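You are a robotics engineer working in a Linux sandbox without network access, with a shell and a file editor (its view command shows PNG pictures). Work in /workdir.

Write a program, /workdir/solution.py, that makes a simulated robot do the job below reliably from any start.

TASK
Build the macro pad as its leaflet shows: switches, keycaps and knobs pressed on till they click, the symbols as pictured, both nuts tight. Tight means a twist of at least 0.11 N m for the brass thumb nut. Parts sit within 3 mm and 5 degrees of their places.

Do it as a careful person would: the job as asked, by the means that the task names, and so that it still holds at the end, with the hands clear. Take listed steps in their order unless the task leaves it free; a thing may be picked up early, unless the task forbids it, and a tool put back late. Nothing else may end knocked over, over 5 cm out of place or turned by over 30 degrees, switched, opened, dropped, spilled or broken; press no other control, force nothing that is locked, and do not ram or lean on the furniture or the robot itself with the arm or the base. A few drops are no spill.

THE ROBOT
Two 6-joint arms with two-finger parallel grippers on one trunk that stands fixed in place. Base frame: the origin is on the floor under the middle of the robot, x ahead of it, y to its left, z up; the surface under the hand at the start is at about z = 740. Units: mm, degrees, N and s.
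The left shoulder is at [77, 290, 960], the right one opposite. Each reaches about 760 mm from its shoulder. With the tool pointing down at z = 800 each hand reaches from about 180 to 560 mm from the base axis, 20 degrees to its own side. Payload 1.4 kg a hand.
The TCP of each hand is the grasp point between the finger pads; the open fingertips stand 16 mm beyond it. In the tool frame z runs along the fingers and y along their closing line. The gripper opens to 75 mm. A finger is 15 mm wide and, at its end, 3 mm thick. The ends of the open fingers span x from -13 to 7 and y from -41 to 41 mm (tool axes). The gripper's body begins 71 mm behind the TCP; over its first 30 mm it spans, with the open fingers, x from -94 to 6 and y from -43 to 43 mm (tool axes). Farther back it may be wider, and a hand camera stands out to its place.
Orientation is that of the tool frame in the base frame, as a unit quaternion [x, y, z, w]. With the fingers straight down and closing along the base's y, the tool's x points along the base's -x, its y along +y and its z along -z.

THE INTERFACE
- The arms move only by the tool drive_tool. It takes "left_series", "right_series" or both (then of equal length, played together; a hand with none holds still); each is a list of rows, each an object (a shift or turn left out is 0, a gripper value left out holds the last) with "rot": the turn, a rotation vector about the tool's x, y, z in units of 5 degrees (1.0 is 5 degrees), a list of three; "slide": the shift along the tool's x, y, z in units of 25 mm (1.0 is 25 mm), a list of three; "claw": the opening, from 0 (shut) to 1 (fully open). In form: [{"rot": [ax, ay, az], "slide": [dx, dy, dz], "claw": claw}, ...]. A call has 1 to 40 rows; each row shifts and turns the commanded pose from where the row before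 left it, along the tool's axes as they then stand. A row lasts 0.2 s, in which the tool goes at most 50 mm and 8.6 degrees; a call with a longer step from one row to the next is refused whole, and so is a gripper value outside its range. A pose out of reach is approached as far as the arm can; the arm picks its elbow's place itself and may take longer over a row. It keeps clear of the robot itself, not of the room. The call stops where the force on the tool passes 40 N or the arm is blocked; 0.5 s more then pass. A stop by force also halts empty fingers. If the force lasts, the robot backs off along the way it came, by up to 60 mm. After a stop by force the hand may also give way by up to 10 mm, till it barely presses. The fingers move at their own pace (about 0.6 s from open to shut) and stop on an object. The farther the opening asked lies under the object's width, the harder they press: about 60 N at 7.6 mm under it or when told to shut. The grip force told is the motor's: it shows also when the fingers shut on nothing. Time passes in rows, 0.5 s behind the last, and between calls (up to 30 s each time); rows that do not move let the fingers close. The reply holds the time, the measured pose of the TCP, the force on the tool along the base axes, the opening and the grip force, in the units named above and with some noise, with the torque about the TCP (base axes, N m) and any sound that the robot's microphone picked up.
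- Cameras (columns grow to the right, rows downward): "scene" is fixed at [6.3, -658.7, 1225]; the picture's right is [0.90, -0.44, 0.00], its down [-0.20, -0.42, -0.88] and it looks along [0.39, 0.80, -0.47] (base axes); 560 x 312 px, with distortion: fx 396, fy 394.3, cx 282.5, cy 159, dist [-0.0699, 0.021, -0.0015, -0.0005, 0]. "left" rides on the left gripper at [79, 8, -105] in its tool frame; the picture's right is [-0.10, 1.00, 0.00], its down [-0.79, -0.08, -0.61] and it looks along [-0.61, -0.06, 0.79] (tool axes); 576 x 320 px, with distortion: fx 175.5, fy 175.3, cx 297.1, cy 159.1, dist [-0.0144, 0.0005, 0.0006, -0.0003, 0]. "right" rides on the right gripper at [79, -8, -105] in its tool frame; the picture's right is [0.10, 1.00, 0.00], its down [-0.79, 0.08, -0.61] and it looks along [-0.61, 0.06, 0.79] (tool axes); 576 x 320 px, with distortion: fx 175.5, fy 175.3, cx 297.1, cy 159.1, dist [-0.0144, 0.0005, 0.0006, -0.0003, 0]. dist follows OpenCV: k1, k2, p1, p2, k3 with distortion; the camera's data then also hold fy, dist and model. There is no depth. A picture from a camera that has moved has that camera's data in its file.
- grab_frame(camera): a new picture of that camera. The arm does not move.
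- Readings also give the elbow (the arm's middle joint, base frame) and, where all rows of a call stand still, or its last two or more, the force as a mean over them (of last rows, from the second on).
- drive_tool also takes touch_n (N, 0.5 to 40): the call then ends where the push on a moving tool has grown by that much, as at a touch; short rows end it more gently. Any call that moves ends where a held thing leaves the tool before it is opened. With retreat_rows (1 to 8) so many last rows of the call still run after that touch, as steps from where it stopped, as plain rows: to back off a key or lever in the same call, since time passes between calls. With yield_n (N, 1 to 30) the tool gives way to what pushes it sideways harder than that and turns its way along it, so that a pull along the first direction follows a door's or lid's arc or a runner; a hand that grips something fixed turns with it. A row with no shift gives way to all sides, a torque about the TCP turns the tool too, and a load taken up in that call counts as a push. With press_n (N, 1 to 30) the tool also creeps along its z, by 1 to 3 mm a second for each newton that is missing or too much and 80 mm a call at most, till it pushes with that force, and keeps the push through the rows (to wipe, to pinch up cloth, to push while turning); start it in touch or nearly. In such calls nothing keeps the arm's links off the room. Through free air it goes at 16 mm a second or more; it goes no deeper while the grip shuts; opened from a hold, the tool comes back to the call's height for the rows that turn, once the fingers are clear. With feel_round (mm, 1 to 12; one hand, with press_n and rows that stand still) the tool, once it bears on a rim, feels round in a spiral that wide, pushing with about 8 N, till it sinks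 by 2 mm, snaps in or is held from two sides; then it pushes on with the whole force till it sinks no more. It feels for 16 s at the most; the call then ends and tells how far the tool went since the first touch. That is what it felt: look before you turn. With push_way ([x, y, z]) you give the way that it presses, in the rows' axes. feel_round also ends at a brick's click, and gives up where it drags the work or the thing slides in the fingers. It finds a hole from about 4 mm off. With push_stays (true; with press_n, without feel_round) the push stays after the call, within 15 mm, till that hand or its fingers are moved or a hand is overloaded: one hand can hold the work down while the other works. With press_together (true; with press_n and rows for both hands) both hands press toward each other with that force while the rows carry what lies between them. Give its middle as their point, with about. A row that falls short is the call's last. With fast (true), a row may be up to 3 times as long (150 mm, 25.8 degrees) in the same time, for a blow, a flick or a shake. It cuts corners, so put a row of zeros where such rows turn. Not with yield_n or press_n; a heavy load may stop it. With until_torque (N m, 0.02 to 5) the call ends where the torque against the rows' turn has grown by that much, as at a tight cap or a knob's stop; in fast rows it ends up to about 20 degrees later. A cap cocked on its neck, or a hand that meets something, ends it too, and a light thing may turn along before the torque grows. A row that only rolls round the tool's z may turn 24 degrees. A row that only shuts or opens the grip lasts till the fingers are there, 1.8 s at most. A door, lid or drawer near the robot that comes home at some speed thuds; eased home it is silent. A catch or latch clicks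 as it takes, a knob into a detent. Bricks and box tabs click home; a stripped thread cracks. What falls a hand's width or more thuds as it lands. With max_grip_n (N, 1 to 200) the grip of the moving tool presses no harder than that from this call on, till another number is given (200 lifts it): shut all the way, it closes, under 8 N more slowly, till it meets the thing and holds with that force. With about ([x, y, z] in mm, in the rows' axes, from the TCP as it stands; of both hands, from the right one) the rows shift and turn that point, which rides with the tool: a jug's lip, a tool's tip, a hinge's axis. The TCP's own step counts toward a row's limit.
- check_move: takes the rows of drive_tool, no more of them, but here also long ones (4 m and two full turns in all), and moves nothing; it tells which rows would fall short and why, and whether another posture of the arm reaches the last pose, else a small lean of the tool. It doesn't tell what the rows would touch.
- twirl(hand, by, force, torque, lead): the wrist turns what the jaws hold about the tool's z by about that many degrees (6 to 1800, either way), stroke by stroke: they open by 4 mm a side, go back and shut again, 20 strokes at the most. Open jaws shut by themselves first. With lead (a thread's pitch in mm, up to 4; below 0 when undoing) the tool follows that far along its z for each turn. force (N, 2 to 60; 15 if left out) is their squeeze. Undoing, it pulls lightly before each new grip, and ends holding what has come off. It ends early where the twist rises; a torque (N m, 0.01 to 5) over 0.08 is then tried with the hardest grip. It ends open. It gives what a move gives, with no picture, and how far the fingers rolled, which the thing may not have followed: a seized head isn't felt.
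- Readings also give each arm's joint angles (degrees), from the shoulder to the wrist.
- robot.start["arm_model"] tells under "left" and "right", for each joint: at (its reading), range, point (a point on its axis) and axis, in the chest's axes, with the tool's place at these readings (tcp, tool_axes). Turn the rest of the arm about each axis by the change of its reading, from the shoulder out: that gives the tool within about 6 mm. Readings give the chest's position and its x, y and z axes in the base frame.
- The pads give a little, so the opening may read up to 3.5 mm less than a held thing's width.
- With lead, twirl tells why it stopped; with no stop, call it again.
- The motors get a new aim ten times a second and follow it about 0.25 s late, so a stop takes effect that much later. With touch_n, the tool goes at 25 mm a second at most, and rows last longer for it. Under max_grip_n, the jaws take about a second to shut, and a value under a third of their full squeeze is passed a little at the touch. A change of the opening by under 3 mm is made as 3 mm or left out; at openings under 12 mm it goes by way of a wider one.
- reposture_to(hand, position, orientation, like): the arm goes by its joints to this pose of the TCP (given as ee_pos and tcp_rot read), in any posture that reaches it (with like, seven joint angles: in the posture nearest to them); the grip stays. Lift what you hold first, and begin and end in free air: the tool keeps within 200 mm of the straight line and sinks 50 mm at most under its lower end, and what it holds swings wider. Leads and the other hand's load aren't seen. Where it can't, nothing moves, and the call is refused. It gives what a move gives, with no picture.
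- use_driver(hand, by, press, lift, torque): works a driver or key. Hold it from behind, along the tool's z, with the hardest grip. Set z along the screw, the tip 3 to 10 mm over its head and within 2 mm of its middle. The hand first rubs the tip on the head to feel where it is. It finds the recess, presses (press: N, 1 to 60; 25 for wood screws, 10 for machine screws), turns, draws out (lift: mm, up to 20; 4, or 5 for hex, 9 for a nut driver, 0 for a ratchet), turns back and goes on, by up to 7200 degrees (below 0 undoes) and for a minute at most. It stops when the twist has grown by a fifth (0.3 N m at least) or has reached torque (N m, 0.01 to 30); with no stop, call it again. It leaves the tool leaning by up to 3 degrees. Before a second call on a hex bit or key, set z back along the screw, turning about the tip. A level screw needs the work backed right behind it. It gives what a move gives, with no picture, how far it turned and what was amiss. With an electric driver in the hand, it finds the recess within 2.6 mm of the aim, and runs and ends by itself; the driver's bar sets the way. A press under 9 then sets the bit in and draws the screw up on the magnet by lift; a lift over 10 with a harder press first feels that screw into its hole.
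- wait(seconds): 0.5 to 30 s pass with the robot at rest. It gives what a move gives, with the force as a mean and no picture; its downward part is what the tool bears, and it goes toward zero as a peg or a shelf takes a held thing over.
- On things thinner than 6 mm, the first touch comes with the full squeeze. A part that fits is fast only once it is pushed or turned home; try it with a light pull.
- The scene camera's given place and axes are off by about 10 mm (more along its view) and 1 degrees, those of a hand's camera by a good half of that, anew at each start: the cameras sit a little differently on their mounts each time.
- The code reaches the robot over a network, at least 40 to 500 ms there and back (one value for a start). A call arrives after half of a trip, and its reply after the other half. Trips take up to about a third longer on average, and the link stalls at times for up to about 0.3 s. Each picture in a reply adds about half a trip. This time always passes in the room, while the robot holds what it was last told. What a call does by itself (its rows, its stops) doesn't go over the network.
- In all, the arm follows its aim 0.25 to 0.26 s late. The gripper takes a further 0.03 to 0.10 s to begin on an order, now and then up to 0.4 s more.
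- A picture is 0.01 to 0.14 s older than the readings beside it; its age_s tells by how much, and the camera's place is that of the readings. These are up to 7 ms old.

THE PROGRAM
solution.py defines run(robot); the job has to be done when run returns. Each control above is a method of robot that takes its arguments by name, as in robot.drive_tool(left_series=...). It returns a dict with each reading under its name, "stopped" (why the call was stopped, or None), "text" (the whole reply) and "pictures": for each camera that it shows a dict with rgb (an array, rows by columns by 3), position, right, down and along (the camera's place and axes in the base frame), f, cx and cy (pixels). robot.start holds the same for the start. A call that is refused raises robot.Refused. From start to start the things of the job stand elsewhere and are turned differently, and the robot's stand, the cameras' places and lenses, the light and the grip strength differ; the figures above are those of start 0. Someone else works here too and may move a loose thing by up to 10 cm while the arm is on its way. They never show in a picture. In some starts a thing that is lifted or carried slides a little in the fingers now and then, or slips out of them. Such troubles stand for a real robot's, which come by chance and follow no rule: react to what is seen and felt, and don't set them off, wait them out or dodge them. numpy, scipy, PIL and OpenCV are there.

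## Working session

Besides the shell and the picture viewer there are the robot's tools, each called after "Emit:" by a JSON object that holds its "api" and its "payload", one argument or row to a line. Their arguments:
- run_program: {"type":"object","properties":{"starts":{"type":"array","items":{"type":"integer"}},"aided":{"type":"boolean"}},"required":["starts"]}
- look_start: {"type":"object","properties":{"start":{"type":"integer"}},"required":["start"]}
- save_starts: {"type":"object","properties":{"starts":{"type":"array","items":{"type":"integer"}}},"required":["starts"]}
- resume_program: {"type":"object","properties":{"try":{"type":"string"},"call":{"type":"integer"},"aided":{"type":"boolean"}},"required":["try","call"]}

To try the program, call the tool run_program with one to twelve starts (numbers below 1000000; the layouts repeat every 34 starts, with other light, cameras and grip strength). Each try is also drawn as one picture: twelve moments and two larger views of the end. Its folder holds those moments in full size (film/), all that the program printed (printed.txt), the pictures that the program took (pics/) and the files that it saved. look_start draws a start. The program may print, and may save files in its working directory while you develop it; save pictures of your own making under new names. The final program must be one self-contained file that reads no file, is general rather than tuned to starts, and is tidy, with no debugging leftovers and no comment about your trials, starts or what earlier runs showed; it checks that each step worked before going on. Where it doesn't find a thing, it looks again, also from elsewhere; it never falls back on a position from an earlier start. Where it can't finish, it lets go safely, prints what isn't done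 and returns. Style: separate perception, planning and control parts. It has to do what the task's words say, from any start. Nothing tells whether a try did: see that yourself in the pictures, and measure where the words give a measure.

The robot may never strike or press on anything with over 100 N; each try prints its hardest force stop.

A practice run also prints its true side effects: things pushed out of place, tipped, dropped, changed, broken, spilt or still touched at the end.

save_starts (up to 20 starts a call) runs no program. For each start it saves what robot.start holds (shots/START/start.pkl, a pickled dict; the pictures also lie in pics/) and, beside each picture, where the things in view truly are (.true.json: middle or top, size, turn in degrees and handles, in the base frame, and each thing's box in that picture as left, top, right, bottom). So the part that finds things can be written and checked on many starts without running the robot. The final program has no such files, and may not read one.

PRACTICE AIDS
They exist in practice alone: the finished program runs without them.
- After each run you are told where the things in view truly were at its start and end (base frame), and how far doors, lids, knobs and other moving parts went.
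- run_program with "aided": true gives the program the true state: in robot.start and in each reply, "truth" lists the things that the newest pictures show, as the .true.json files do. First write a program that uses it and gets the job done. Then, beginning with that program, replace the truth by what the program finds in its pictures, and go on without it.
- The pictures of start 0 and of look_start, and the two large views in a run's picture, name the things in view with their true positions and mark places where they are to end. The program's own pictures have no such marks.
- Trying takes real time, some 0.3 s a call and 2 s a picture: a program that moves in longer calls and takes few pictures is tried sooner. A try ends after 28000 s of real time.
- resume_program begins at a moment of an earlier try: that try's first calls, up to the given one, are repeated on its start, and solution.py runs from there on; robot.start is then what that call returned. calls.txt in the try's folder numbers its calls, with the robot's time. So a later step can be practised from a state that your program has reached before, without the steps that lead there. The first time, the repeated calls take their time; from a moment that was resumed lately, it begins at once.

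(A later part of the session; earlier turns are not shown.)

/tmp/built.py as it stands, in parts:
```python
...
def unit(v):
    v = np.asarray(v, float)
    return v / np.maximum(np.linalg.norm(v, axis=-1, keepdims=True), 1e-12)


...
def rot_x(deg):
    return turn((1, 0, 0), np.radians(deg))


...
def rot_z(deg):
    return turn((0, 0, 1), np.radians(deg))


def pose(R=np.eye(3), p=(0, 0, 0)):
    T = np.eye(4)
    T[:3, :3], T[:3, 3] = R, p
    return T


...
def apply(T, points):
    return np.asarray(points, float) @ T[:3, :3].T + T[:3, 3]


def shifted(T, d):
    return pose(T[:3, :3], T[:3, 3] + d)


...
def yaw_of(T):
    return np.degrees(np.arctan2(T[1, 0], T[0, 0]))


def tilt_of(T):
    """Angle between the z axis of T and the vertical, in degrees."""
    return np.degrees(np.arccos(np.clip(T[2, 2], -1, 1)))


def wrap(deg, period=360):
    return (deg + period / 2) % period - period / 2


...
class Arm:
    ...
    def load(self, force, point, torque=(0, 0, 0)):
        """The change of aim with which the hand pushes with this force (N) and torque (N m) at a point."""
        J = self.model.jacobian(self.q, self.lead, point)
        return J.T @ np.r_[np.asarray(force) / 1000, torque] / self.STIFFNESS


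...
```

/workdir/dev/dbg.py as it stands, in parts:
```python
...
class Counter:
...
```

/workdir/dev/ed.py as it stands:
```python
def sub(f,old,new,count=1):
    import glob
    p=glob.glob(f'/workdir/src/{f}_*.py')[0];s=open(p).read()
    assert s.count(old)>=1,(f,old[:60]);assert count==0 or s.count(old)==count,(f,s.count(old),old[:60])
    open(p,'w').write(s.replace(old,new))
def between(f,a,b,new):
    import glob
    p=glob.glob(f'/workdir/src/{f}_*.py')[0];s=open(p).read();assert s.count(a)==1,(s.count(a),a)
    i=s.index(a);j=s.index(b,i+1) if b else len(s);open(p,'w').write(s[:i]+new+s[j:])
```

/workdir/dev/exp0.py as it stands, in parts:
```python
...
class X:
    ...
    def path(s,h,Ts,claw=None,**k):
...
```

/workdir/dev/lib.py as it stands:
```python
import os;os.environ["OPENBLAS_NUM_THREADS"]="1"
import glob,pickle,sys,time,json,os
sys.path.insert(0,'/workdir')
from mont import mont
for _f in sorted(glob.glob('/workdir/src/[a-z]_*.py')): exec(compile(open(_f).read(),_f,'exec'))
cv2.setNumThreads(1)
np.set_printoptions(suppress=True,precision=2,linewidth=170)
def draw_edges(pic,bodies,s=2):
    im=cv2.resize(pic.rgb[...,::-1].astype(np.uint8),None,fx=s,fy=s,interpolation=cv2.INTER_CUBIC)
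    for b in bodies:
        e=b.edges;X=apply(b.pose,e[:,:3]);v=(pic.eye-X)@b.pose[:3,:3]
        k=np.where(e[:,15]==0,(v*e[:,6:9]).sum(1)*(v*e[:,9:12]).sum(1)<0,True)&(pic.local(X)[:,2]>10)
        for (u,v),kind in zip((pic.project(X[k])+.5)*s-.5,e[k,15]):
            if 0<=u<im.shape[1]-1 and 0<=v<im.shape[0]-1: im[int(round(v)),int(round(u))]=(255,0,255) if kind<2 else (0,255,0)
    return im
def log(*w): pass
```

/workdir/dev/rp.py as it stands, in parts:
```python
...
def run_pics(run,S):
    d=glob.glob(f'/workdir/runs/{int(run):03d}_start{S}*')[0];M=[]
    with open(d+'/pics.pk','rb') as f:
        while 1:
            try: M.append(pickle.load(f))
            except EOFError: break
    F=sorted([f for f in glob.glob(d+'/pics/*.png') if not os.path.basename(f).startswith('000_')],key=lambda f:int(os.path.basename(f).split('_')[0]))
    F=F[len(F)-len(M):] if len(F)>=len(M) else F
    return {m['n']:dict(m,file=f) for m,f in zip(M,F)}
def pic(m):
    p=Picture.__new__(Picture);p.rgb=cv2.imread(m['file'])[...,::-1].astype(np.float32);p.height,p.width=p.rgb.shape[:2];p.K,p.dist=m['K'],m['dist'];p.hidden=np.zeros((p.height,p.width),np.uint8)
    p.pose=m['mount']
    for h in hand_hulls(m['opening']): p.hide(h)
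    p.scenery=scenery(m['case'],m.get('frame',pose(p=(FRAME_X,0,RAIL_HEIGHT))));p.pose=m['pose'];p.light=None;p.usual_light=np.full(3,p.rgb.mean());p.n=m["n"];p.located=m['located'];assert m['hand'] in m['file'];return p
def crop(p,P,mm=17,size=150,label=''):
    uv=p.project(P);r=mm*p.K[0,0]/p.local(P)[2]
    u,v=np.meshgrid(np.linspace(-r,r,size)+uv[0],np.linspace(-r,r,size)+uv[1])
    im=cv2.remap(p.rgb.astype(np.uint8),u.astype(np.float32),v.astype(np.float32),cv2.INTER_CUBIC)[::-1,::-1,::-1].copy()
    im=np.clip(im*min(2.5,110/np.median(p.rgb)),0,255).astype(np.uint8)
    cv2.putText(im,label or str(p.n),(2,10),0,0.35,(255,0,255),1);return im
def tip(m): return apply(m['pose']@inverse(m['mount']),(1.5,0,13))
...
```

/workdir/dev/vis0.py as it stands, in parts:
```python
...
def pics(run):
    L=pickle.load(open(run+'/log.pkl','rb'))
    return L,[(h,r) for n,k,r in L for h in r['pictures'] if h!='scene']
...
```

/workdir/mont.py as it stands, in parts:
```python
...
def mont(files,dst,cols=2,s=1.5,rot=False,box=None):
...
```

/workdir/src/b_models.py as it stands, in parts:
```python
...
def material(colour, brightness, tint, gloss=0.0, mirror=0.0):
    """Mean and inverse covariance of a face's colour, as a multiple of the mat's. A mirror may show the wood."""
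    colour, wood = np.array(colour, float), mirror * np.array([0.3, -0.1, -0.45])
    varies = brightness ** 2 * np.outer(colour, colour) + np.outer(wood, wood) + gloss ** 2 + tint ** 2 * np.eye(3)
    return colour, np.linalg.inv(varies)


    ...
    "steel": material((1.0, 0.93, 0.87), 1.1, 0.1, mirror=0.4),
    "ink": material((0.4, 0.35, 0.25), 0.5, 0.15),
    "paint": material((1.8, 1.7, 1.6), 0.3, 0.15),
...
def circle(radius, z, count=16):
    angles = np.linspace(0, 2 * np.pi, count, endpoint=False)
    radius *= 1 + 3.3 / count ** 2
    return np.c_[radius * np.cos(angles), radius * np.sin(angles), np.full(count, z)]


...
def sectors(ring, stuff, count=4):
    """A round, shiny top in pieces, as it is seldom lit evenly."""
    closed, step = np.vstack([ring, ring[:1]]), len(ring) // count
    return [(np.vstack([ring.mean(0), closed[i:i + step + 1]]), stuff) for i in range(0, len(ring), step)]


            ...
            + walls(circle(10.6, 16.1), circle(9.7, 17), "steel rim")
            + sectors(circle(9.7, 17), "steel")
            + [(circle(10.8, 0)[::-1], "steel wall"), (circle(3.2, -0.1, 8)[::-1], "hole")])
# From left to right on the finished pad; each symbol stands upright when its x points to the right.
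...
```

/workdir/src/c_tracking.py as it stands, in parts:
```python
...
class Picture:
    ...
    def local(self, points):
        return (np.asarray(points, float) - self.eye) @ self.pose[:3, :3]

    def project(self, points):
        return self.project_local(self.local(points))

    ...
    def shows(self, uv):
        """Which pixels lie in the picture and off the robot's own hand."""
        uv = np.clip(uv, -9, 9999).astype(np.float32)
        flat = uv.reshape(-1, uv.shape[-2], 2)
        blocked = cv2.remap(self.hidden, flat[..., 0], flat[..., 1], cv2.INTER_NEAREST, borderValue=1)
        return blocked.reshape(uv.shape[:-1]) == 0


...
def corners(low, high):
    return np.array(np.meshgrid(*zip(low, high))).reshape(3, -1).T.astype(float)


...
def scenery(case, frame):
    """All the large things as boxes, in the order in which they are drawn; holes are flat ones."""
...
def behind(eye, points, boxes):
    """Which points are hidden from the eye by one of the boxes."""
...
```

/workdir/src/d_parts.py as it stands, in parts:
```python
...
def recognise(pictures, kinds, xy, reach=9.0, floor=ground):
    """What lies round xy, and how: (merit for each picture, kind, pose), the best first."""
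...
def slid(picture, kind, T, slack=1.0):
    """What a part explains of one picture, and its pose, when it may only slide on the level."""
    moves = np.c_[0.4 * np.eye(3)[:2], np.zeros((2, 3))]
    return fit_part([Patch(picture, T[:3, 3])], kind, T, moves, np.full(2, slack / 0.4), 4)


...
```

View /workdir/v/a.png

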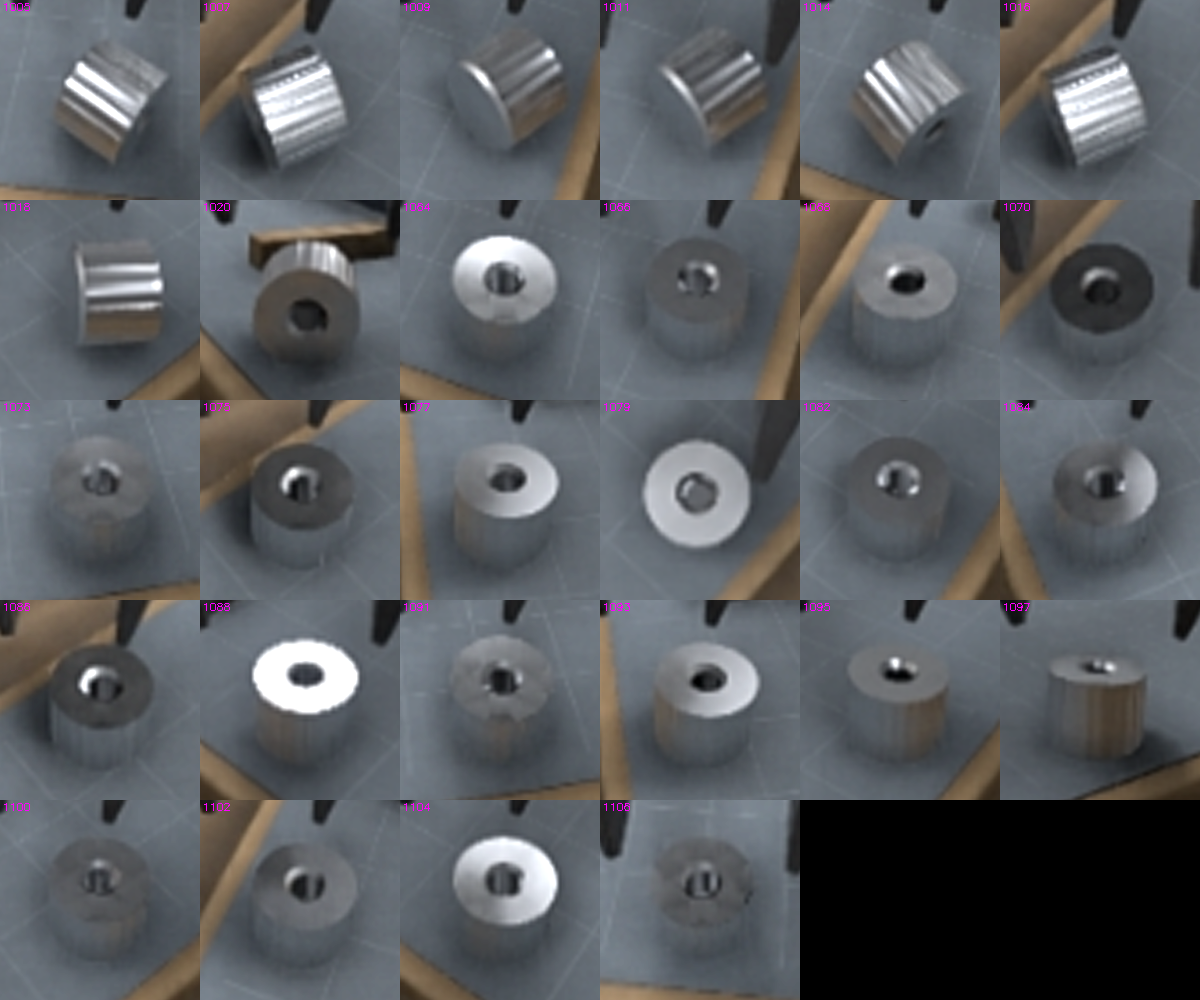

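```bash
cd /workdir; cat dev/rec3.py dev/data.py; sed -n 1,135p src/g_planning.py
```

```text
from data import *
def one(S):
    X=load(S);T={};out=[];rng=np.random.default_rng(S)
    for d in X['D']:
        for t in d['truth']:
            if any(k in t['name'] for k in sys.argv[1].split(',')): T.setdefault((t['name'],*np.round(t['p']/30)),t)
    for t in T.values():
        V=views_of(X,t,maxd=180,own=True)[:3]
        if len(V)<2: continue
        k=kind_of(t);R=recognise(V,KINDS,t['p'][:2]+rng.normal(0,2.5,2));own=[r for r in R if r[1] is k];oth=[r for r in R if r[1] is not k]
        m,_,P=own[0] if own else (0,0,np.eye(4));o=oth[0] if oth else (0,SWITCH)
        g=[round(Patch(p,P[:3,3],19).explain(k,P)[0]) for p in V]
        bad=o[0]>.55*m or abs(tilt_of(P)-t['tilt'])>15 or np.linalg.norm(P[:3,3]-t['p'])>2.5 or np.median(g)<200
        out.append(f"{S} {k.name} t{t['tilt']}>{tilt_of(P):.0f} d{np.linalg.norm(P[:3,3]-t['p']):.1f} {m:.0f} {g} vs {o[1].name} {o[0]:.0f}" if bad else None)
    return out
if __name__=='__main__':
    from multiprocessing import Pool
    R=sum(Pool(2).map(one,STARTS),[]);print(len(R));print('\n'.join(r for r in R if r))
from ex import *
def load(s,run='018'):
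    X=pickle.load(open(f'/workdir/runs/{run}_start{s}/data.pkl','rb'))
    for d in X['D']: d['pic']=topic(d)
    return X
def topic(d):
    p=Picture.__new__(Picture);p.rgb=d['rgb'].astype(np.float32);p.height,p.width=p.rgb.shape[:2];p.K,p.dist,p.pose=d['K'],d['dist'],d['pose']
    p.hidden=np.unpackbits(d['hidden'])[:p.height*p.width].reshape(p.height,p.width);p.located=d['located'];p.scenery=scenery(pose(p=(CASE_X,0,CASE_HEIGHT)),pose(p=(FRAME_X,0,RAIL_HEIGHT)));return p
STARTS=[7,10,26,2,13,31,8,20,5,18]
def crop(p,P,mm=17,size=150,label=''):
    uv=p.project(P);r=mm*p.K[0,0]/p.local(P)[2]
    u,v=np.meshgrid(np.linspace(-r,r,size)+uv[0],np.linspace(-r,r,size)+uv[1])
    im=cv2.remap(p.rgb.astype(np.uint8),u.astype(np.float32),v.astype(np.float32),cv2.INTER_CUBIC)[...,::-1].copy()
    im=np.clip(im*min(2.5,110/np.median(p.rgb)),0,255).astype(np.uint8)
    cv2.putText(im,label,(2,10),0,0.35,(255,0,255),1);return im
def views_of(X,t,tags=('close',),maxd=200,own=False):
    out=[]
    for d in X['D']:
        p=d['pic']
        if d['tag'] not in tags or not d['located']: continue
        if own and not np.array_equal(d['part']['p'],t['p']): continue
        if not any(u['name']==t['name'] and np.linalg.norm(u['p']-t['p'])<2 for u in d['truth']): continue
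        l=p.local(t['p'])
        if np.linalg.norm(l)>maxd or l[2]<50 or (p.eye-t['p'])[2]<.45*np.linalg.norm(l): continue
        if p.shows(p.project(t['p']+corners((-10,)*3,(10,)*3))[None]).all(): out.append(p)
    return out
def kind_of(t): return [k for k in KINDS if k.name in t['name']][0]
def show(p,k,T,size=110):
    P=Patch(p,T[:3,3]);g,st=P.explain(k,T);f=lambda im:cv2.resize(np.clip(np.moveaxis(im,0,-1)*100,0,255).astype(np.uint8)[...,::-1],(size,size),interpolation=cv2.INTER_CUBIC)
    return [f(P._cut(np.zeros((1,2)))[0]),f(P.draw(k,T,st[0]))]


# =============================================================================
# Planning: how to take a part, and where to put it down on the way
# =============================================================================
YAWS = np.arange(-180, 180, 15.0)
LEANS = np.array([-35, -25, -12, 0, 10, 20, 30, 38, 45.0])
DOWN = np.array([[tool_down(yaw, lean) for lean in LEANS] for yaw in YAWS])
HOVER = 22.0
REGRASP_COST = 9.0
BULK = np.vstack([corners(*piece) for piece in (PALM, SLIDEWAY, CAMERA, WRIST)])
OUTER = np.vstack([BULK, corners((-4, -41, 0), (7, 41, 16)), (0, 0, -270)])


def hand_points(opening):
    """Points on the hand's surface, close together near the fingertips, and the room that each needs."""
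    points = []
    for z in (16, 13, 10, 7, 3, -1, -6, -12, -22, -35, -50):
        back, thick = (np.interp(-z, -FINGER[:, 0], FINGER[:, i]) for i in (1, 2))
        across = np.linspace(back, FINGER_FRONT, 5 if z > 0 else 6)
        points += [(x, side * (opening / 2 + t), z) for x in across for side in (-1, 1) for t in (0, thick)]
    points += [(x, y, -64) for x in np.linspace(-94, 8, 6) for y in np.linspace(-47, 47, 5)]
    points = np.vstack([points, BULK])
    return points, np.clip(0.06 * (np.linalg.norm(points - (0, 0, FINGER_TIP), axis=1) - 20), 0, 7)


def outer_points(tools):
    """The corners of the hand in one pose or in each of a stack."""
    return OUTER @ np.swapaxes(tools[..., :3, :3], -1, -2) + tools[..., None, :3, 3]


class Leaflet:
    """The leaflet behind the board, a sheet that leans back from its foot. Till it has been seen,
    it is taken to stand close to the board."""

    def __init__(self):
        self.stand((BOARD[0] + 60, 0), 0)

    def stand(self, foot, yaw):
        width, height = LEAFLET
        self.pose = pose(rot_z(yaw) @ rot_y(LEAFLET_LEAN), (*foot, TABLE_Z))
        self.normal = -self.pose[:3, 0]
        self.sheet = box(self.pose, (-3, -width - 4, 0), (3, width + 4, height))
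        self.solid = (*box(self.pose, (-2, -width - 6, -60), (150, width + 6, height + 5)), 0)

    def room(self, tools):
        return distance(outer_points(tools), self.solid).min(-1)


class Part:
    """A small part, the seat that it has been put in, if any, and whether it is `fast` there. One that is `lost`
    needs a new look. The `guesses` are what it might be: (merit, kind, pose), its own kind first."""

    def __init__(self, guesses):
        (_, self.kind, self.pose), self.guesses = guesses[0], guesses
        self.seat, self.fast, self.lost, self.presses = None, False, False, 0
        self.votes = np.zeros(4)

    @property
    def upright(self):
        return tilt_of(self.pose) < 10

    def vote(self, picture):
        """Weighs a keycap's symbol in one more picture. Tells whether that turned the keycap."""
        if self.kind.family != "keycap" or not self.upright:
            return False
        self.votes += symbol_votes(picture, self.kind, self.pose)
        best = self.votes.argmax()
        self.pose, self.votes = self.pose @ pose(rot_z(90 * best)), np.roll(self.votes, -best)
        return best != 0

    @property
    def legible(self):
        return self.kind.family != "keycap" or not self.upright or self.votes[0] - self.votes[1:].max() > 45

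    def solid(self):
        half = 6.5 if self.kind is SWITCH and self.seat else self.kind.width / 2
        return self.pose, np.array([half, half, self.kind.height / 2]), 1.5 if self.kind.period else half


class Seat:
    """A place on the case. The part's underside is at the height `mouth` as it enters and has found its way
    once it is `sunk` lower. The `forces` press it down to `home`; a nut is screwed down instead."""
    SIZES = {"switch": (0.0, 1.1, -6.0, (15,)), "keycap": (9.8, 1.0, 7.0, (14, 22)),
             "nut": (STUD_HEIGHT, 1.7, FRAME_HEIGHT, ()), "knob": (SHAFT_HEIGHT, 0.9, 6.5, (12, 20, 28))}
    YAW = -90.0

    def __init__(self, case, kind, y):
        self.case, self.kind, self.y = case, kind, y
        self.mouth, self.sunk, self.home, self.forces = self.SIZES[kind.family]

    def at(self, height):
        return self.case.pose @ pose(rot_z(self.YAW), (0, self.y, height + self.kind.height / 2))

    def bears(self, part):
        return part.upright and np.linalg.norm((part.pose[:3, 3] - self.at(0)[:3, 3])[:2]) < 3.5


def distance(points, solid):
    """How far points lie outside a box whose upright edges are rounded."""
    T, half, radius = solid
    out = np.abs((points - T[:3, 3]) @ T[:3, :3]) - half
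    for a, b, rounding in ((0, 1, radius), (0, 2, 0)):
        u, v = out[..., a] + rounding, out[..., b] + rounding
        out[..., a] = np.hypot(np.maximum(u, 0), np.maximum(v, 0)) + np.minimum(np.maximum(u, v), 0) - rounding
    return out[..., 0]


def clearance(tools, opening, solids, care=1.0):
    """The spare room between the hand and the table or these solids, for each of a stack of tool poses."""
    local, room = hand_points(opening)
    room = care * room
    points = local @ tools[:, :3, :3].transpose(0, 2, 1) + tools[:, None, :3, 3]
    least = (points[..., 2] - TABLE_Z - room).min(1)
    for solid in solids:
        T, half, _ = solid
        near = np.linalg.norm(points[..., :2] - T[:2, 3], axis=-1) < np.linalg.norm(half) + 15
        near &= points[..., 2] < T[2, 3] + np.abs(T[2, :3]) @ half + 15
        gaps = np.full(near.shape, 15.0)
        gaps[near] = distance(points[near], solid)
        least = np.minimum(least, (gaps - room).min(1))
    return least


def room_cost(room):
    return np.where(room > -0.5, np.maximum(2.5 - room, 0) ** 2, np.inf)


def reach_cost(arm, tools, hover=HOVER, ease=16.0):
    """A stretched arm is unsteady: the cost grows as the joints' margin falls under `ease`."""
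    above = tools.copy()
    above[..., 2, 3] += hover
    margin = np.minimum(arm.margin(tools), arm.margin(above) + 3)
    return np.where(margin > 1, (np.maximum(ease - margin, 0) / 5) ** 2, np.inf) + arm.crowding(tools)
```

```bash
cd /workdir/dev; cat > ds.py <<'E'
# dataset of loose parts with their close views, from whole aided runs
from rp import *
def kind_of(t): return ([k for k in KINDS if k.name in t['name']]+[None])[0]
def build(a):
    run,S=a;M=run_pics(run,S);G={}
    for n,m in M.items():
        if not m['located']: continue
        p=None
        for t in m['truth']:
            k=kind_of(t)
            if not k or t['p'][2]>19: continue
            if m['hold'] is not None and np.linalg.norm(tip(m)-t['p'])<25: continue
            ray=m['pose'][:3,3]-t['p']
            if np.linalg.norm(ray)>185 or unit(ray)[2]<.3: continue
            p=p or pic(m)
            if p.local(t['p'])[2]<80 or not p.shows(p.project(t['p']+corners((-10,)*3,(10,)*3))[None]).all() or behind(p.eye,t['p'][None]-3*UP,p.scenery[:9]+p.scenery[-9:])[0]: continue
            key=([g for g in G if g[0]==t['name'] and np.linalg.norm(G[g]['t']['p']-t['p'])<1.5 and abs(G[g]['t']['tilt']-t['tilt'])<3 and abs(wrap(G[g]['t']['yaw']-t['yaw']))<4]+[(t['name'],n)])[0]
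            g=G.setdefault(key,dict(t=t,views=[],run=run,S=S,rays=[]))
            if all(unit(ray)@r<.985 for r in g['rays']): g['views'].append({a:b for a,b in m.items() if a!='truth'});g['rays'].append(unit(ray))
    return list(G.values())
def sets(names):
    return [g for g in pickle.load(open('/workdir/dev/ds.pkl','rb')) if any(k in g['t']['name'] for k in names.split(','))]
if __name__=='__main__':
    from multiprocessing import Pool
    A=[(int(d.split('/')[-1][:3]),int(d.split('start')[-1])) for d in sorted(glob.glob('/workdir/runs/04[1-9]_start*')) if os.path.exists(d+'/pics.pk')]
    D=sum(Pool(2).map(build,A),[]);pickle.dump(D,open('ds.pkl','wb'))
    import collections
    print(sorted(collections.Counter((kind_of(g['t']).family,int(round(g['t']['tilt']/45)*45)) for g in D if len(g['views'])>1).items()))
E
export OMP_NUM_THREADS=1 OPENBLAS_NUM_THREADS=1; time python ds.py
cat > rc.py <<'E'
# recognition on the dataset: triples and single views
from ds import *
def truth_R(t): return rot_z(t['yaw'])@rot_x(t['tilt'])
def one(g):
    t=g['t'];k=kind_of(t);rng=np.random.default_rng(g['views'][0]['n']);V=[pic(m) for m in g['views'][:9]];out=[]
    steep=[p for p in V if unit(p.eye-t['p'])[2]>.55]
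    for i in range(0,len(steep)-2,2):
        W=steep[i:i+3];R=recognise(W,KINDS,t['p'][:2]+rng.normal(0,2,2));m,kk,T=R[0]
        ang=np.degrees(np.arccos(np.clip(T[:3,2]@truth_R(t)[:,2],-1,1)));ok=kk is k and ang<25 and np.linalg.norm(T[:3,3]-t['p'])<3
        out.append((ok,f"{g['run']} {g['S']} {[p.n for p in W]} {t['name'][-6:]} {a2(t['p'],0)} y{t['yaw']:.0f} t{t['tilt']} > {kk.name} y{yaw_of(T):.0f} t{tilt_of(T):.0f} a{ang:.0f} d{np.linalg.norm(T[:3,3]-t['p']):.1f} m{m:.0f}"))
    return out
if __name__=='__main__':
    from multiprocessing import Pool
    R=sum(Pool(2).map(one,sets(sys.argv[1]),1),[]);print(len(R),sum(not r[0] for r in R));print('\n'.join(r[1] for r in R if not r[0]))
E
time python rc.py knob,nut
```

```text
[(('keycap', 0), 74), (('keycap', 45), 4), (('keycap', 90), 8), (('keycap', 180), 3), (('knob', 0), 29), (('knob', 90), 5), (('knob', 180), 1), (('nut', 0), 28), (('nut', 90), 4), (('nut', 180), 2), (('switch', 0), 72), (('switch', 45), 1), (('switch', 90), 10)]
real	0m24.465s
user	0m42.137s
sys	0m1.012s
multiprocessing.pool.RemoteTraceback: 
"""
Traceback (most recent call last):
  File "/workdir/dev/rc.py", line 10, in one
    out.append((ok,f"{g['run']} {g['S']} {[p.n for p in W]} {t['name'][-6:]} {a2(t['p'],0)} y{t['yaw']:.0f} t{t['tilt']} > {kk.name} y{yaw_of(T):.0f} t{tilt_of(T):.0f} a{ang:.0f} d{np.linalg.norm(T[:3,3]-t['p']):.1f} m{m:.0f}"))
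                                                                              ^^
NameError: name 'a2' is not defined
"""

The above exception was the direct cause of the following exception:

Traceback (most recent call last):
  File "/workdir/dev/rc.py", line 14, in <module>
    R=sum(Pool(2).map(one,sets(sys.argv[1]),1),[]);print(len(R),sum(not r[0] for r in R));print('\n'.join(r[1] for r in R if not r[0]))
          ~~~~~~~~~~~^^^^^^^^^^^^^^^^^^^^^^^^^
NameError: name 'a2' is not defined

real	2m36.888s
user	5m7.257s
sys	0m0.691s
```

```bash
cd /workdir/dev; sed -i 's/^from rp import \*/from rp import *\nfrom dbg import a2/' ds.py; export OMP_NUM_THREADS=1 OPENBLAS_NUM_THREADS=1
python - <<'E'
from ed import *
sub('b','''    "ink": material(''','''    "bore": material((0.6, 0.56, 0.53), 1.0, 0.1, mirror=0.2),
    "ink": material(''')
sub('b','''            + sectors(circle(9.7, 17), "steel")
            + [(circle(10.8, 0)[::-1], "steel wall"), (circle(3.2, -0.1, 8)[::-1], "hole")])''','''            + sectors(circle(9.7, 17), "steel") + sectors(circle(10.8, 0)[::-1], "steel")
            + sectors(circle(4.1, -0.1, 12)[::-1], "bore"))''')
E
time python rc.py knob,nut
```

```text
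108 9
41 1 [1006, 1008, 1010] mb nut [-73 276 8] y148 t90 > nut y-36 t91 a176 d1.4 m238
41 10 [1006, 1008, 1010] mb nut [-73 276 8] y148 t90 > nut y-36 t91 a176 d1.4 m238
41 7 [60, 63, 65] mb nut [130 35 -4] y-90 t90 > nut y90 t90 a180 d0.9 m226
41 7 [65, 326, 418] mb nut [130 35 -4] y-90 t90 > nut y94 t95 a174 d0.6 m252
41 7 [772, 774, 776] mb nut [-51 27 8] y-165 t90 > nut y16 t88 a178 d0.3 m378
42 8 [60, 62, 64] r knob [-141 38 -1] y100 t90 > knob y-80 t89 a179 d0.5 m513
42 8 [64, 68, 424] r knob [-141 38 -1] y100 t90 > knob y-78 t90 a178 d1.4 m330
42 8 [1234, 1236, 1238] r knob [-96 25 11] y-150 t90 > knob y30 t88 a178 d0.9 m305
42 9 [1005, 1007, 1009] r knob [-98 -150 11] y148 t86 > knob y156 t90 a9 d4.3 m148
real	4m56.105s
user	9m32.115s
sys	0m0.622s
```

```bash
cd /workdir/dev; cat > vw.py <<'E'
from ds import *
ims=[]
for g in sets(sys.argv[1]):
    t=g['t']
    if not 60<t['tilt']<120 or len(g['views'])<2: continue
    k=kind_of(t);T=pose(rot_z(t['yaw'])@rot_x(t['tilt']),t['p'])
    for m in (g['views']*6)[:7]:
        p=pic(m);im=crop(p,t['p'],17,150,f"{g['run']} {g['S']} {m['n']}")
        r=17*p.K[0,0]/p.local(t['p'])[2];uv=(p.project(apply(T,[(0,0,0),(0,0,14)]))-p.project(t['p']))/r*-75+75
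        cv2.arrowedLine(im,tuple(uv[0].astype(int).tolist()),tuple(uv[1].astype(int).tolist()),(0,0,255),1);ims.append(im)
mont(ims,'/workdir/v/a.png',7,1)
E
python vw.py nut,knob
```

```text
(no output)
```

View /workdir/v/a.png

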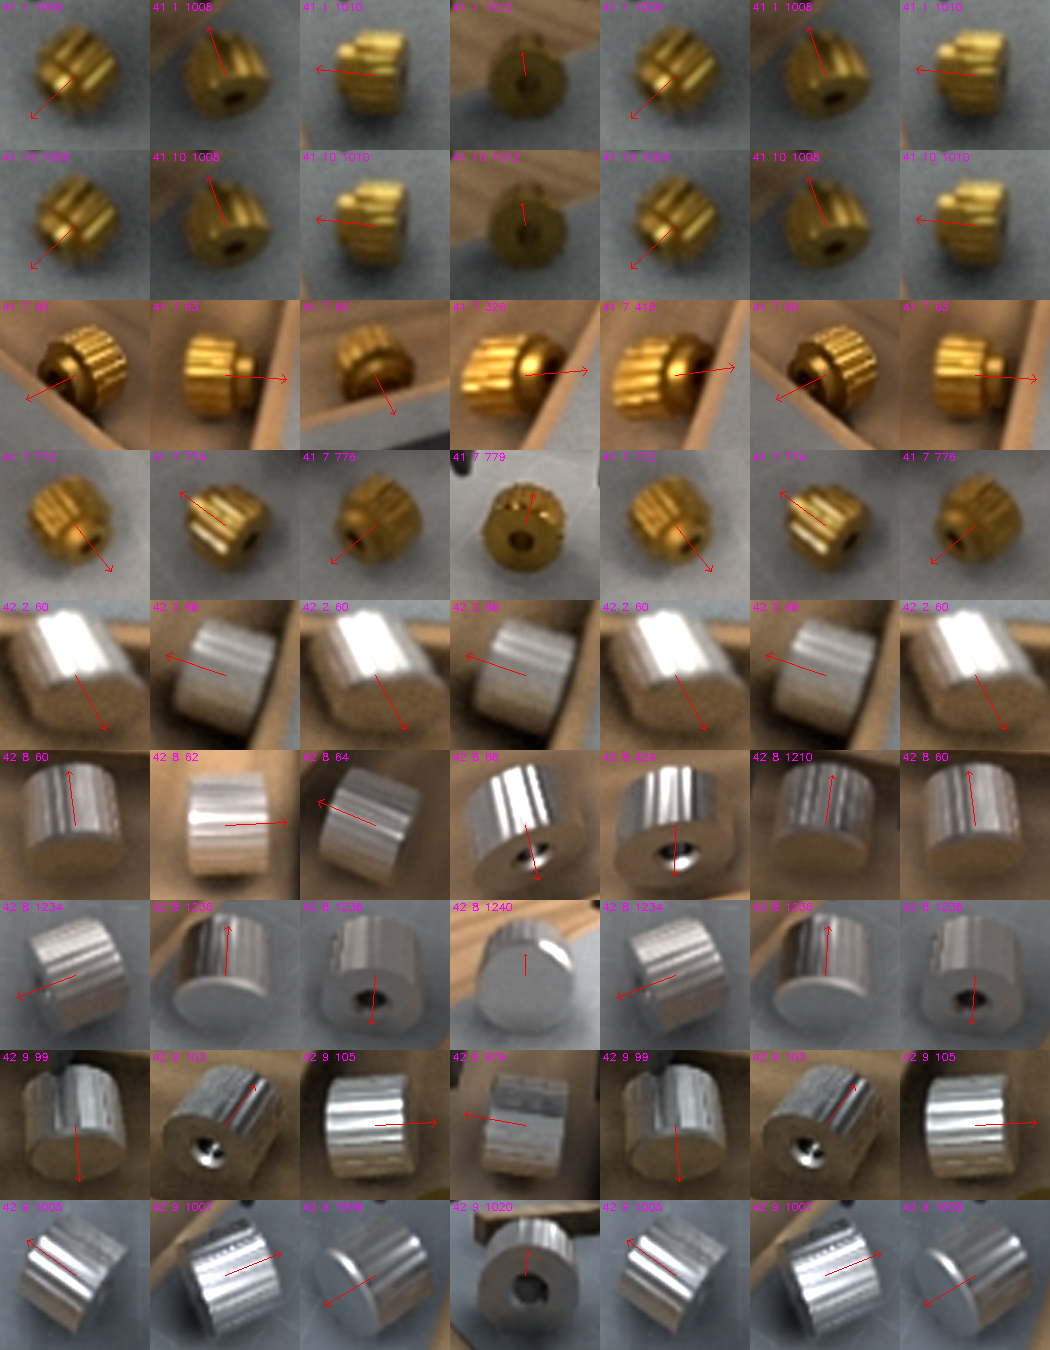

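```bash
cd /workdir/dev; sed -i "s|d=glob.glob(f'/workdir/runs/{int(run):03d}_start{S}\*')\[0\]|d=sorted(glob.glob(f'/workdir/runs/{int(run):03d}_start{S}*'))[0]|" rp.py; export OMP_NUM_THREADS=1 OPENBLAS_NUM_THREADS=1; python ds.py; cat > vo.py <<'E'
from ds import *
def one(g):
    t=g['t'];k=kind_of(t);T=pose(rot_z(t['yaw'])@rot_x(t['tilt']*(-1 if t['tilt']==90 else 1)),t['p']);out=[]
    for m in g['views'][:7]:
        p=pic(m);A=slid(p,k,T,1.5)[1];F=A@pose(rot_x(180))
        if k is NUT: F=shifted(F,A[:3,2]*(4,4,0))
        a,b=slid(p,k,A,1.5)[0],slid(p,k,F,1.5)[0];c=unit(p.eye-t['p'])@T[:3,2]
        out.append(f'{a-b:.0f}({c:.1f})')
    return f"{g['run']} {g['S']} {k.name} t{t['tilt']} "+' '.join(out)
if __name__=='__main__':
    from multiprocessing import Pool
    print('\n'.join(sorted(Pool(2).map(one,[g for g in sets('knob,nut') if len(g['views'])>1],1),key=lambda s:s.split()[2:4])))
E
python vo.py
```

```text
[(('keycap', 0), 74), (('keycap', 45), 3), (('keycap', 90), 7), (('keycap', 180), 2), (('knob', 0), 28), (('knob', 90), 5), (('knob', 180), 1), (('nut', 0), 28), (('nut', 90), 6), (('nut', 180), 2), (('switch', 0), 72), (('switch', 45), 1), (('switch', 90), 10)]
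41 1 knob t0 163(0.6) 226(0.6) 259(0.5) 121(0.9) 152(0.6)
41 1 knob t0 118(0.8) 406(0.8) 356(0.8) 170(0.9)
41 10 knob t0 57(0.8) 199(0.8) 498(0.7) 511(0.5)
41 10 knob t0 437(0.7) 298(0.8) 227(0.7) 308(0.7) 316(0.8) 411(0.8) 282(0.9)
41 10 knob t0 596(0.8) 519(0.9) 88(0.8) 535(0.7) 1634(0.9) 316(0.9)
41 18 knob t0 53(0.9) 207(0.7) 210(0.7) 388(0.8) 328(0.8) 133(0.9) 725(0.9)
41 18 knob t0 64(0.8) 101(0.7) 83(0.7) 153(0.8) 104(0.8) 334(0.8) 69(0.9)
41 19 knob t0 194(0.8) 339(0.6) 128(0.9) 221(0.9)
41 19 knob t0 1032(0.7) 328(0.6) 311(0.6) 358(0.6) 138(0.7)
41 19 knob t0 695(1.0) 887(0.6) 279(0.9)
41 24 knob t0 303(0.9) 303(0.9) 250(0.8) 327(0.7) 604(0.8) 409(0.5) 335(0.7)
41 24 knob t0 288(0.9) 251(0.8) 297(0.8) 351(0.8) 1401(0.9) 177(0.9) 600(0.9)
41 3 knob t0 272(0.6) 242(0.8) 248(0.9)
41 3 knob t0 136(0.5) 113(0.4) 173(0.4) 163(0.4)
41 5 knob t0 312(0.6) 467(0.8) 306(0.7) 400(0.9)
41 5 knob t0 297(0.8) 150(0.8) 379(0.7) 323(0.9)
41 7 knob t0 797(0.7) 389(0.7) 125(0.9) 204(0.9) 298(0.8) 239(0.7) 358(0.9)
41 7 knob t0 756(0.8) 128(0.6) 427(1.0) 220(0.7)
42 11 knob t0 269(0.6) 267(0.6) 290(0.9) 1437(0.9) 654(0.8) 551(0.8)
42 11 knob t0 474(0.6) 374(0.6) 111(0.6) 319(0.9) 40(0.8) 640(0.8) 351(0.9)
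42 2 knob t0 253(0.9) 91(0.8) 123(0.7) 189(0.9) 1399(0.7)
42 24 knob t0 235(0.9) 235(0.9) 252(0.8) 301(0.7) 577(0.8) 230(0.9)
42 24 knob t0 296(0.9) 286(0.8) 355(0.9) 199(0.9) 334(0.6) 629(0.8) 268(0.8)
42 6 knob t0 1637(0.8) 139(0.5) 1501(0.7) 544(0.7) 1103(0.6) 227(0.7)
42 6 knob t0 379(0.8) 129(0.7) 958(0.8) 296(0.9)
42 8 knob t0 25(0.7) 110(0.9) 347(0.8) 302(1.0)
42 8 knob t0 57(0.8) 338(0.8) 175(0.7) 202(0.9)
42 9 knob t0 170(0.9) 439(0.8) 275(0.7)
42 9 knob t180 147(-0.8) 41(-0.8) 145(-0.7) 76(-0.9) 7(-0.8) 199(-0.7) 213(-1.0)
42 2 knob t86 138(0.5) 18(-0.0)
42 9 knob t86 50(0.5) 115(-0.6) -1(0.2) 13(-0.0)
42 9 knob t86 34(-0.2) -22(-0.2) 183(0.4) 59(-0.9)
42 8 knob t90 44(0.5) -8(0.0) -37(0.1) 116(-0.5) 135(-0.7) 85(0.5)
42 8 knob t90 36(-0.3) 161(0.6) 102(-0.7) 142(0.9)
41 1 nut t0 111(0.6) 153(0.8) 144(0.8) 137(0.6) 150(0.5) 70(0.9)
41 1 nut t0 226(0.8) 242(0.7) 244(0.7) -50(0.9)
41 10 nut t0 1694(0.9) 103(0.7) 122(0.7)
41 10 nut t0 140(0.8) 111(0.8) 188(0.7)
41 18 nut t0 398(0.7) 330(0.7) 396(0.6) 440(0.6) 645(0.6) 236(0.3) 1461(0.6)
41 18 nut t0 1316(0.9) 138(0.6) 60(0.7) 201(0.3) 107(0.9) 96(0.8) 576(0.6)
41 19 nut t0 304(0.7) 229(0.8) 234(0.6) 430(0.7) 614(0.4) 526(0.9) 320(0.6)
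41 19 nut t0 157(0.7) 558(0.7) 110(0.8) 140(0.4)
41 24 nut t0 218(0.5) 252(0.5) 200(0.5) 342(0.6) 377(0.6) 106(0.3)
41 24 nut t0 357(0.5) 94(0.8) 675(0.6) 75(0.7) 264(0.6) 221(0.8) 15(0.9)
41 3 nut t0 473(0.9) 1082(0.9) 97(0.7)
41 3 nut t0 89(0.4) -0(0.3) 351(0.6) 149(0.5) 183(0.4)
41 5 nut t0 224(0.9) 272(0.7) 616(0.8) 77(1.0) 372(0.8) 40(0.9)
41 5 nut t0 1542(0.9) 160(0.8) 236(0.6) 66(0.9)
41 7 nut t0 72(0.9) 83(0.8) 542(0.7) 528(1.0) 496(0.9) 35(0.5)
41 7 nut t0 161(0.8) 258(0.9) 595(0.7)
42 11 nut t0 241(0.5) 393(0.8) 149(0.9) 104(0.9)
42 11 nut t0 294(0.6) 167(0.6) 109(0.8) 164(0.8) 448(0.8) 325(0.7)
42 2 nut t0 67(0.8) 110(0.7) 78(0.7) 1169(0.9)
42 2 nut t0 378(0.6) 295(0.6) 882(0.7) 1356(0.8) 1900(0.9) 254(0.7) 384(0.6)
42 24 nut t0 293(0.5) 254(0.5) 169(0.5) 263(0.6) 435(0.9) 317(0.6) 348(0.6)
42 24 nut t0 370(0.5) 106(0.8) 711(0.6) 90(0.7) 249(0.8) 129(0.6) 21(0.9)
42 6 nut t0 81(0.9) 21(1.0)
42 6 nut t0 302(1.0) 95(0.7) 509(0.6)
42 8 nut t0 145(0.8) 644(0.7) 75(0.8) -38(0.9)
42 8 nut t0 163(0.7) 202(1.0) 167(0.5)
42 9 nut t0 212(0.8) 205(0.8) 572(0.7) 71(1.0) 481(0.8)
42 9 nut t0 69(0.9) 76(0.7) 226(0.6) 223(0.8)
41 1 nut t180 102(-0.9) 490(-0.8) 477(-0.7)
41 10 nut t180 368(-0.8) 237(-0.8) 123(-0.4)
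41 1 nut t90 70(-0.5) 49(0.2) -4(-0.0)
41 1 nut t90 -134(0.1) 145(-0.2) 34(-0.2) -13(0.5) 82(-0.2) 40(0.4) 185(0.1)
41 1 nut t90 126(-0.0) -85(0.5) -187(-0.5) 86(-0.0)
41 10 nut t90 144(-0.4) 159(0.5) 198(0.2) 37(0.9)
41 7 nut t90 108(-0.6) 23(-0.2) 89(-0.8) 49(-0.5) 136(-0.6)
41 7 nut t90 178(-0.5) 127(0.4) 156(-0.5) 84(0.8)
```

```bash
cd /workdir/dev; python rp.py 42 2 t22 441-446 452-460 482-484 511
```

```text
(no output)
```

View /workdir/v/a.png

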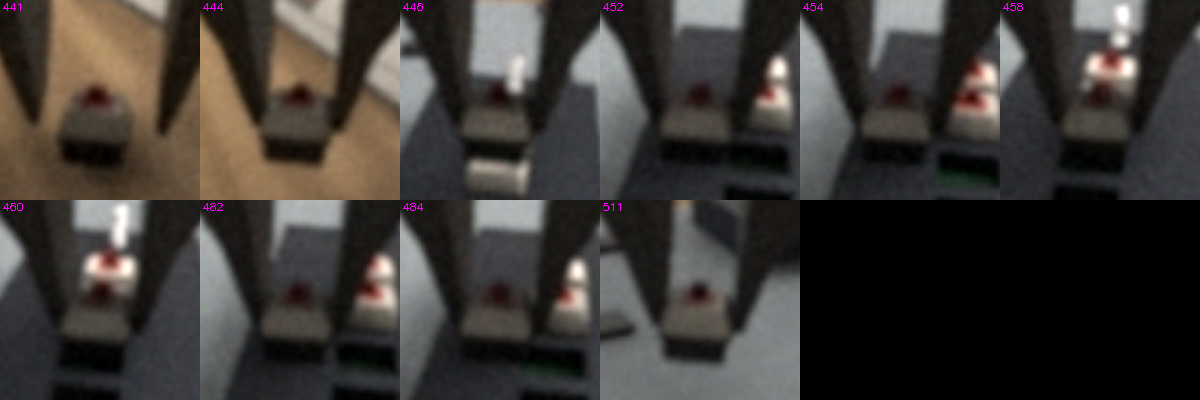

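```bash
cd /workdir; for s in 6 8 9; do grep -B4 -A3 TROUBLE runs/042_start$s/log.txt | grep -v locate | cut -c1-200 | head -22; echo ==; done; cd dev; python pk.py 42
```

```text
823 pressed 1 3.02 0.00 #823 <red [60 44 33] y-89 t0> case[60.1 0.4]0.6
825 DONE the red keycap clock 1852 real 1686 cpu 228
825 plan move green keycap [130.9 -142.7 -0.1]y106t43 (right y16 l10 o29 sq1 c2.0) [92.6 -205.8 19.5]y-120t135 
827 hover 24.7 29.9 377 0.19 [130.4 -141.6 -0.1]y110t43 [135.0 -138.8 -7.4]y144t0 #827 <green [134 -139 -6] y143 t0>
827 TROUBLE the green keycap is not where it was 
834 inspect [130.4 -141.6 -0.1] 3 385 green keycap [133.6 -139.2 -5.7]y142t0 (#830 #832 #834) <green [134 -139 -6] y143 t0>
834 spots 
834 plan fit green keycap [133.6 -139.2 -5.7]y142t0 (right y-38 l20 o24 sq1 c5.9) 7.42 90.0 
==
796 stroke 1 stopped in row 3 (right hand): the torque grew by  [0.10 -0.05 -0.02] [1.1 1.2 0.5] <nut [35 -107 33] y-55 t0> case[32.0 10.7]2.0
798 DONE nut 2 clock 1698 real 1642 cpu 149
798 plan move red keycap [127.0 -278.9 1.3]y67t50 (right y-23 l10 o33 sq1 c10.5) [93.7 -208.5 22.2]y-105t135 
802 hover -295 -314 -252 33.3 [127.7 -287.8 1.3]y68t50 [128.4 -286.0 -1.4]y-103t56 #802 <red [149 -291 -6] y-106 t180>
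802 TROUBLE the red keycap is not where it was 
809 inspect [127.7 -287.8 1.3] 3 586 red keycap [149.1 -290.7 -5.5]y74t180 (#805 #807 #809) <red [149 -291 -6] y-106 t180>
809 spots 
809 plan move red keycap [149.1 -290.7 -5.5]y74t180 (right y74 l38 o28 sq1 c1.2) [72.0 -209.5 19.3]y90t145 
==
338 DONE switch 4 clock 716 real 669 cpu 130
338 plan move switch [171.0 179.2 -4.1]y-122t79 (left y-32 l38 o25 sq1 c0.1) [-93.8 183.4 18.4]y-105t145 
340 hover 207 211 223 62.0 [171.1 178.5 -4.1]y-123t79 [172.2 177.5 -4.3]y-124t83 #340 <sw [171 179 -4] y148 t79>
340 TROUBLE the switch is not where it was 
347 inspect [171.1 178.5 -4.1] 3 503 switch [170.9 178.8 -4.1]y-123t79 (#343 #345 #347) <sw [171 179 -4] y148 t79>
347 spots 
347 plan move switch [170.9 178.8 -4.1]y-123t79 (left y-33 l30 o25 sq1 c0.4) [-93.8 183.4 19.0]y-105t145 
--
742 DONE the red keycap clock 1635 real 1616 cpu 164
742 plan fit green keycap [147.4 -15.7 -5.7]y-80t0 (left y-80 l38 o28 sq1 c6.6) 10.9 -90.0 
745 hover 505 486 492 7.21 [147.7 -15.0 -5.7]y-81t0 [147.8 -17.1 -6.7]y-80t0 #745 <green [148 -15 -6] y-81 t0>
764 TROUBLE a pose is out of reach 
772 inspect [145.4 -17.2 -5.6] 3 522 green keycap [144.1 -18.5 -5.7]y-68t0 (#767 #770 #772) <green [144 -18 -6] y-67 t0>
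772 spots 
772 plan fit green keycap [144.1 -18.5 -5.7]y-68t0 (left y-68 l38 o28 sq1 c0.9) 5.51 -90.0 
--
1009 inspect [-95.6 -150.1 11.8] 3 154 knob [-93.4 -150.7 9.1]y0t0 (#1005 #1007 #1009) <knob [-98 -150 11] y148 t86>
1009 spots 
1009 plan fit knob [-93.4 -150.7 9.1]y0t0 (right y-75 l0 o32 sq1 c0.0) 0.00 -60.0 
1011 hover 115 122 247 0.37 [-93.4 -150.7 9.1]y0t0 [-91.9 -154.3 11.5]y155t93 #1011 <knob [-98 -150 11] y148 t86>
1011 TROUBLE the knob is not where it was 
1018 inspect [-93.4 -150.7 9.1] 3 199 knob [-98.0 -151.2 11.4]y-35t87 (#1014 #1016 #1018) <knob [-98 -150 11] y148 t86>
==
42 switch 30 fails 1 pecks mean 2.8 rms miss [1.02 0.98] first [0.81 0.97]
42 keycap 25 fails 0 pecks mean 1.1 rms miss [2.11 1.61] first [0.69 1.01]
42 nut 10 fails 0 pecks mean 2.3 rms miss [0.91 1.17] first [1.01 1.14]
42 knob 12 fails 3 pecks mean 6.5 rms miss [0.68 1.03] first [1.   1.17]
11:161 l-90/0 n1 0:4.0 | 11:201 l-90/-12 n1 1:6.0 | 11:236 l-90/0 n2 1:6.1 | 11:298 l-90/0 n1 1:5.2 | 11:365 l-90/0 n1 0:4.8 | 2:284 r90/10 n1 0:3.9 | 2:345 r90/10 n1 0:2.8 | 2:424 r90/30 n21 ! | 2:517 r90/10 n4 0:4.4 | 2:572 r90/30 n7 0:4.3 | 24:199 l-90/20 n1 0:3.3 | 24:262 l-90/20 n3 0:4.7 | 24:311 l-90/30 n1 0:3.8 | 24:372 l-90/30 n5 0:2.9 | 24:462 r90/10 n1 1:6.0 | 6:192 l-90/0 n3 0:4.5 | 6:238 l-90/0 n1 1:5.5 | 6:275 r90/10 n1 1:6.1 | 6:328 l-90/20 n1 1:5.9 | 6:375 r90/30 n2 1:5.4 | 8:256 l-90/0 n1 0:4.5 | 8:306 l-90/0 n2 0:3.8 | 8:354 l-90/10 n5 1:5.9 | 8:417 r90/10 n1 0:5.7 | 8:450 l-90/30 n5 0:3.4 | 9:166 l-90/0 n1 1:6.0 | 9:204 l-90/0 n1 0:4.8 | 9:254 l-90/0 n3 1:6.0 | 9:297 l-90/0 n4 1:5.6 | 9:390 l-90/20 n1 1:5.6
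```

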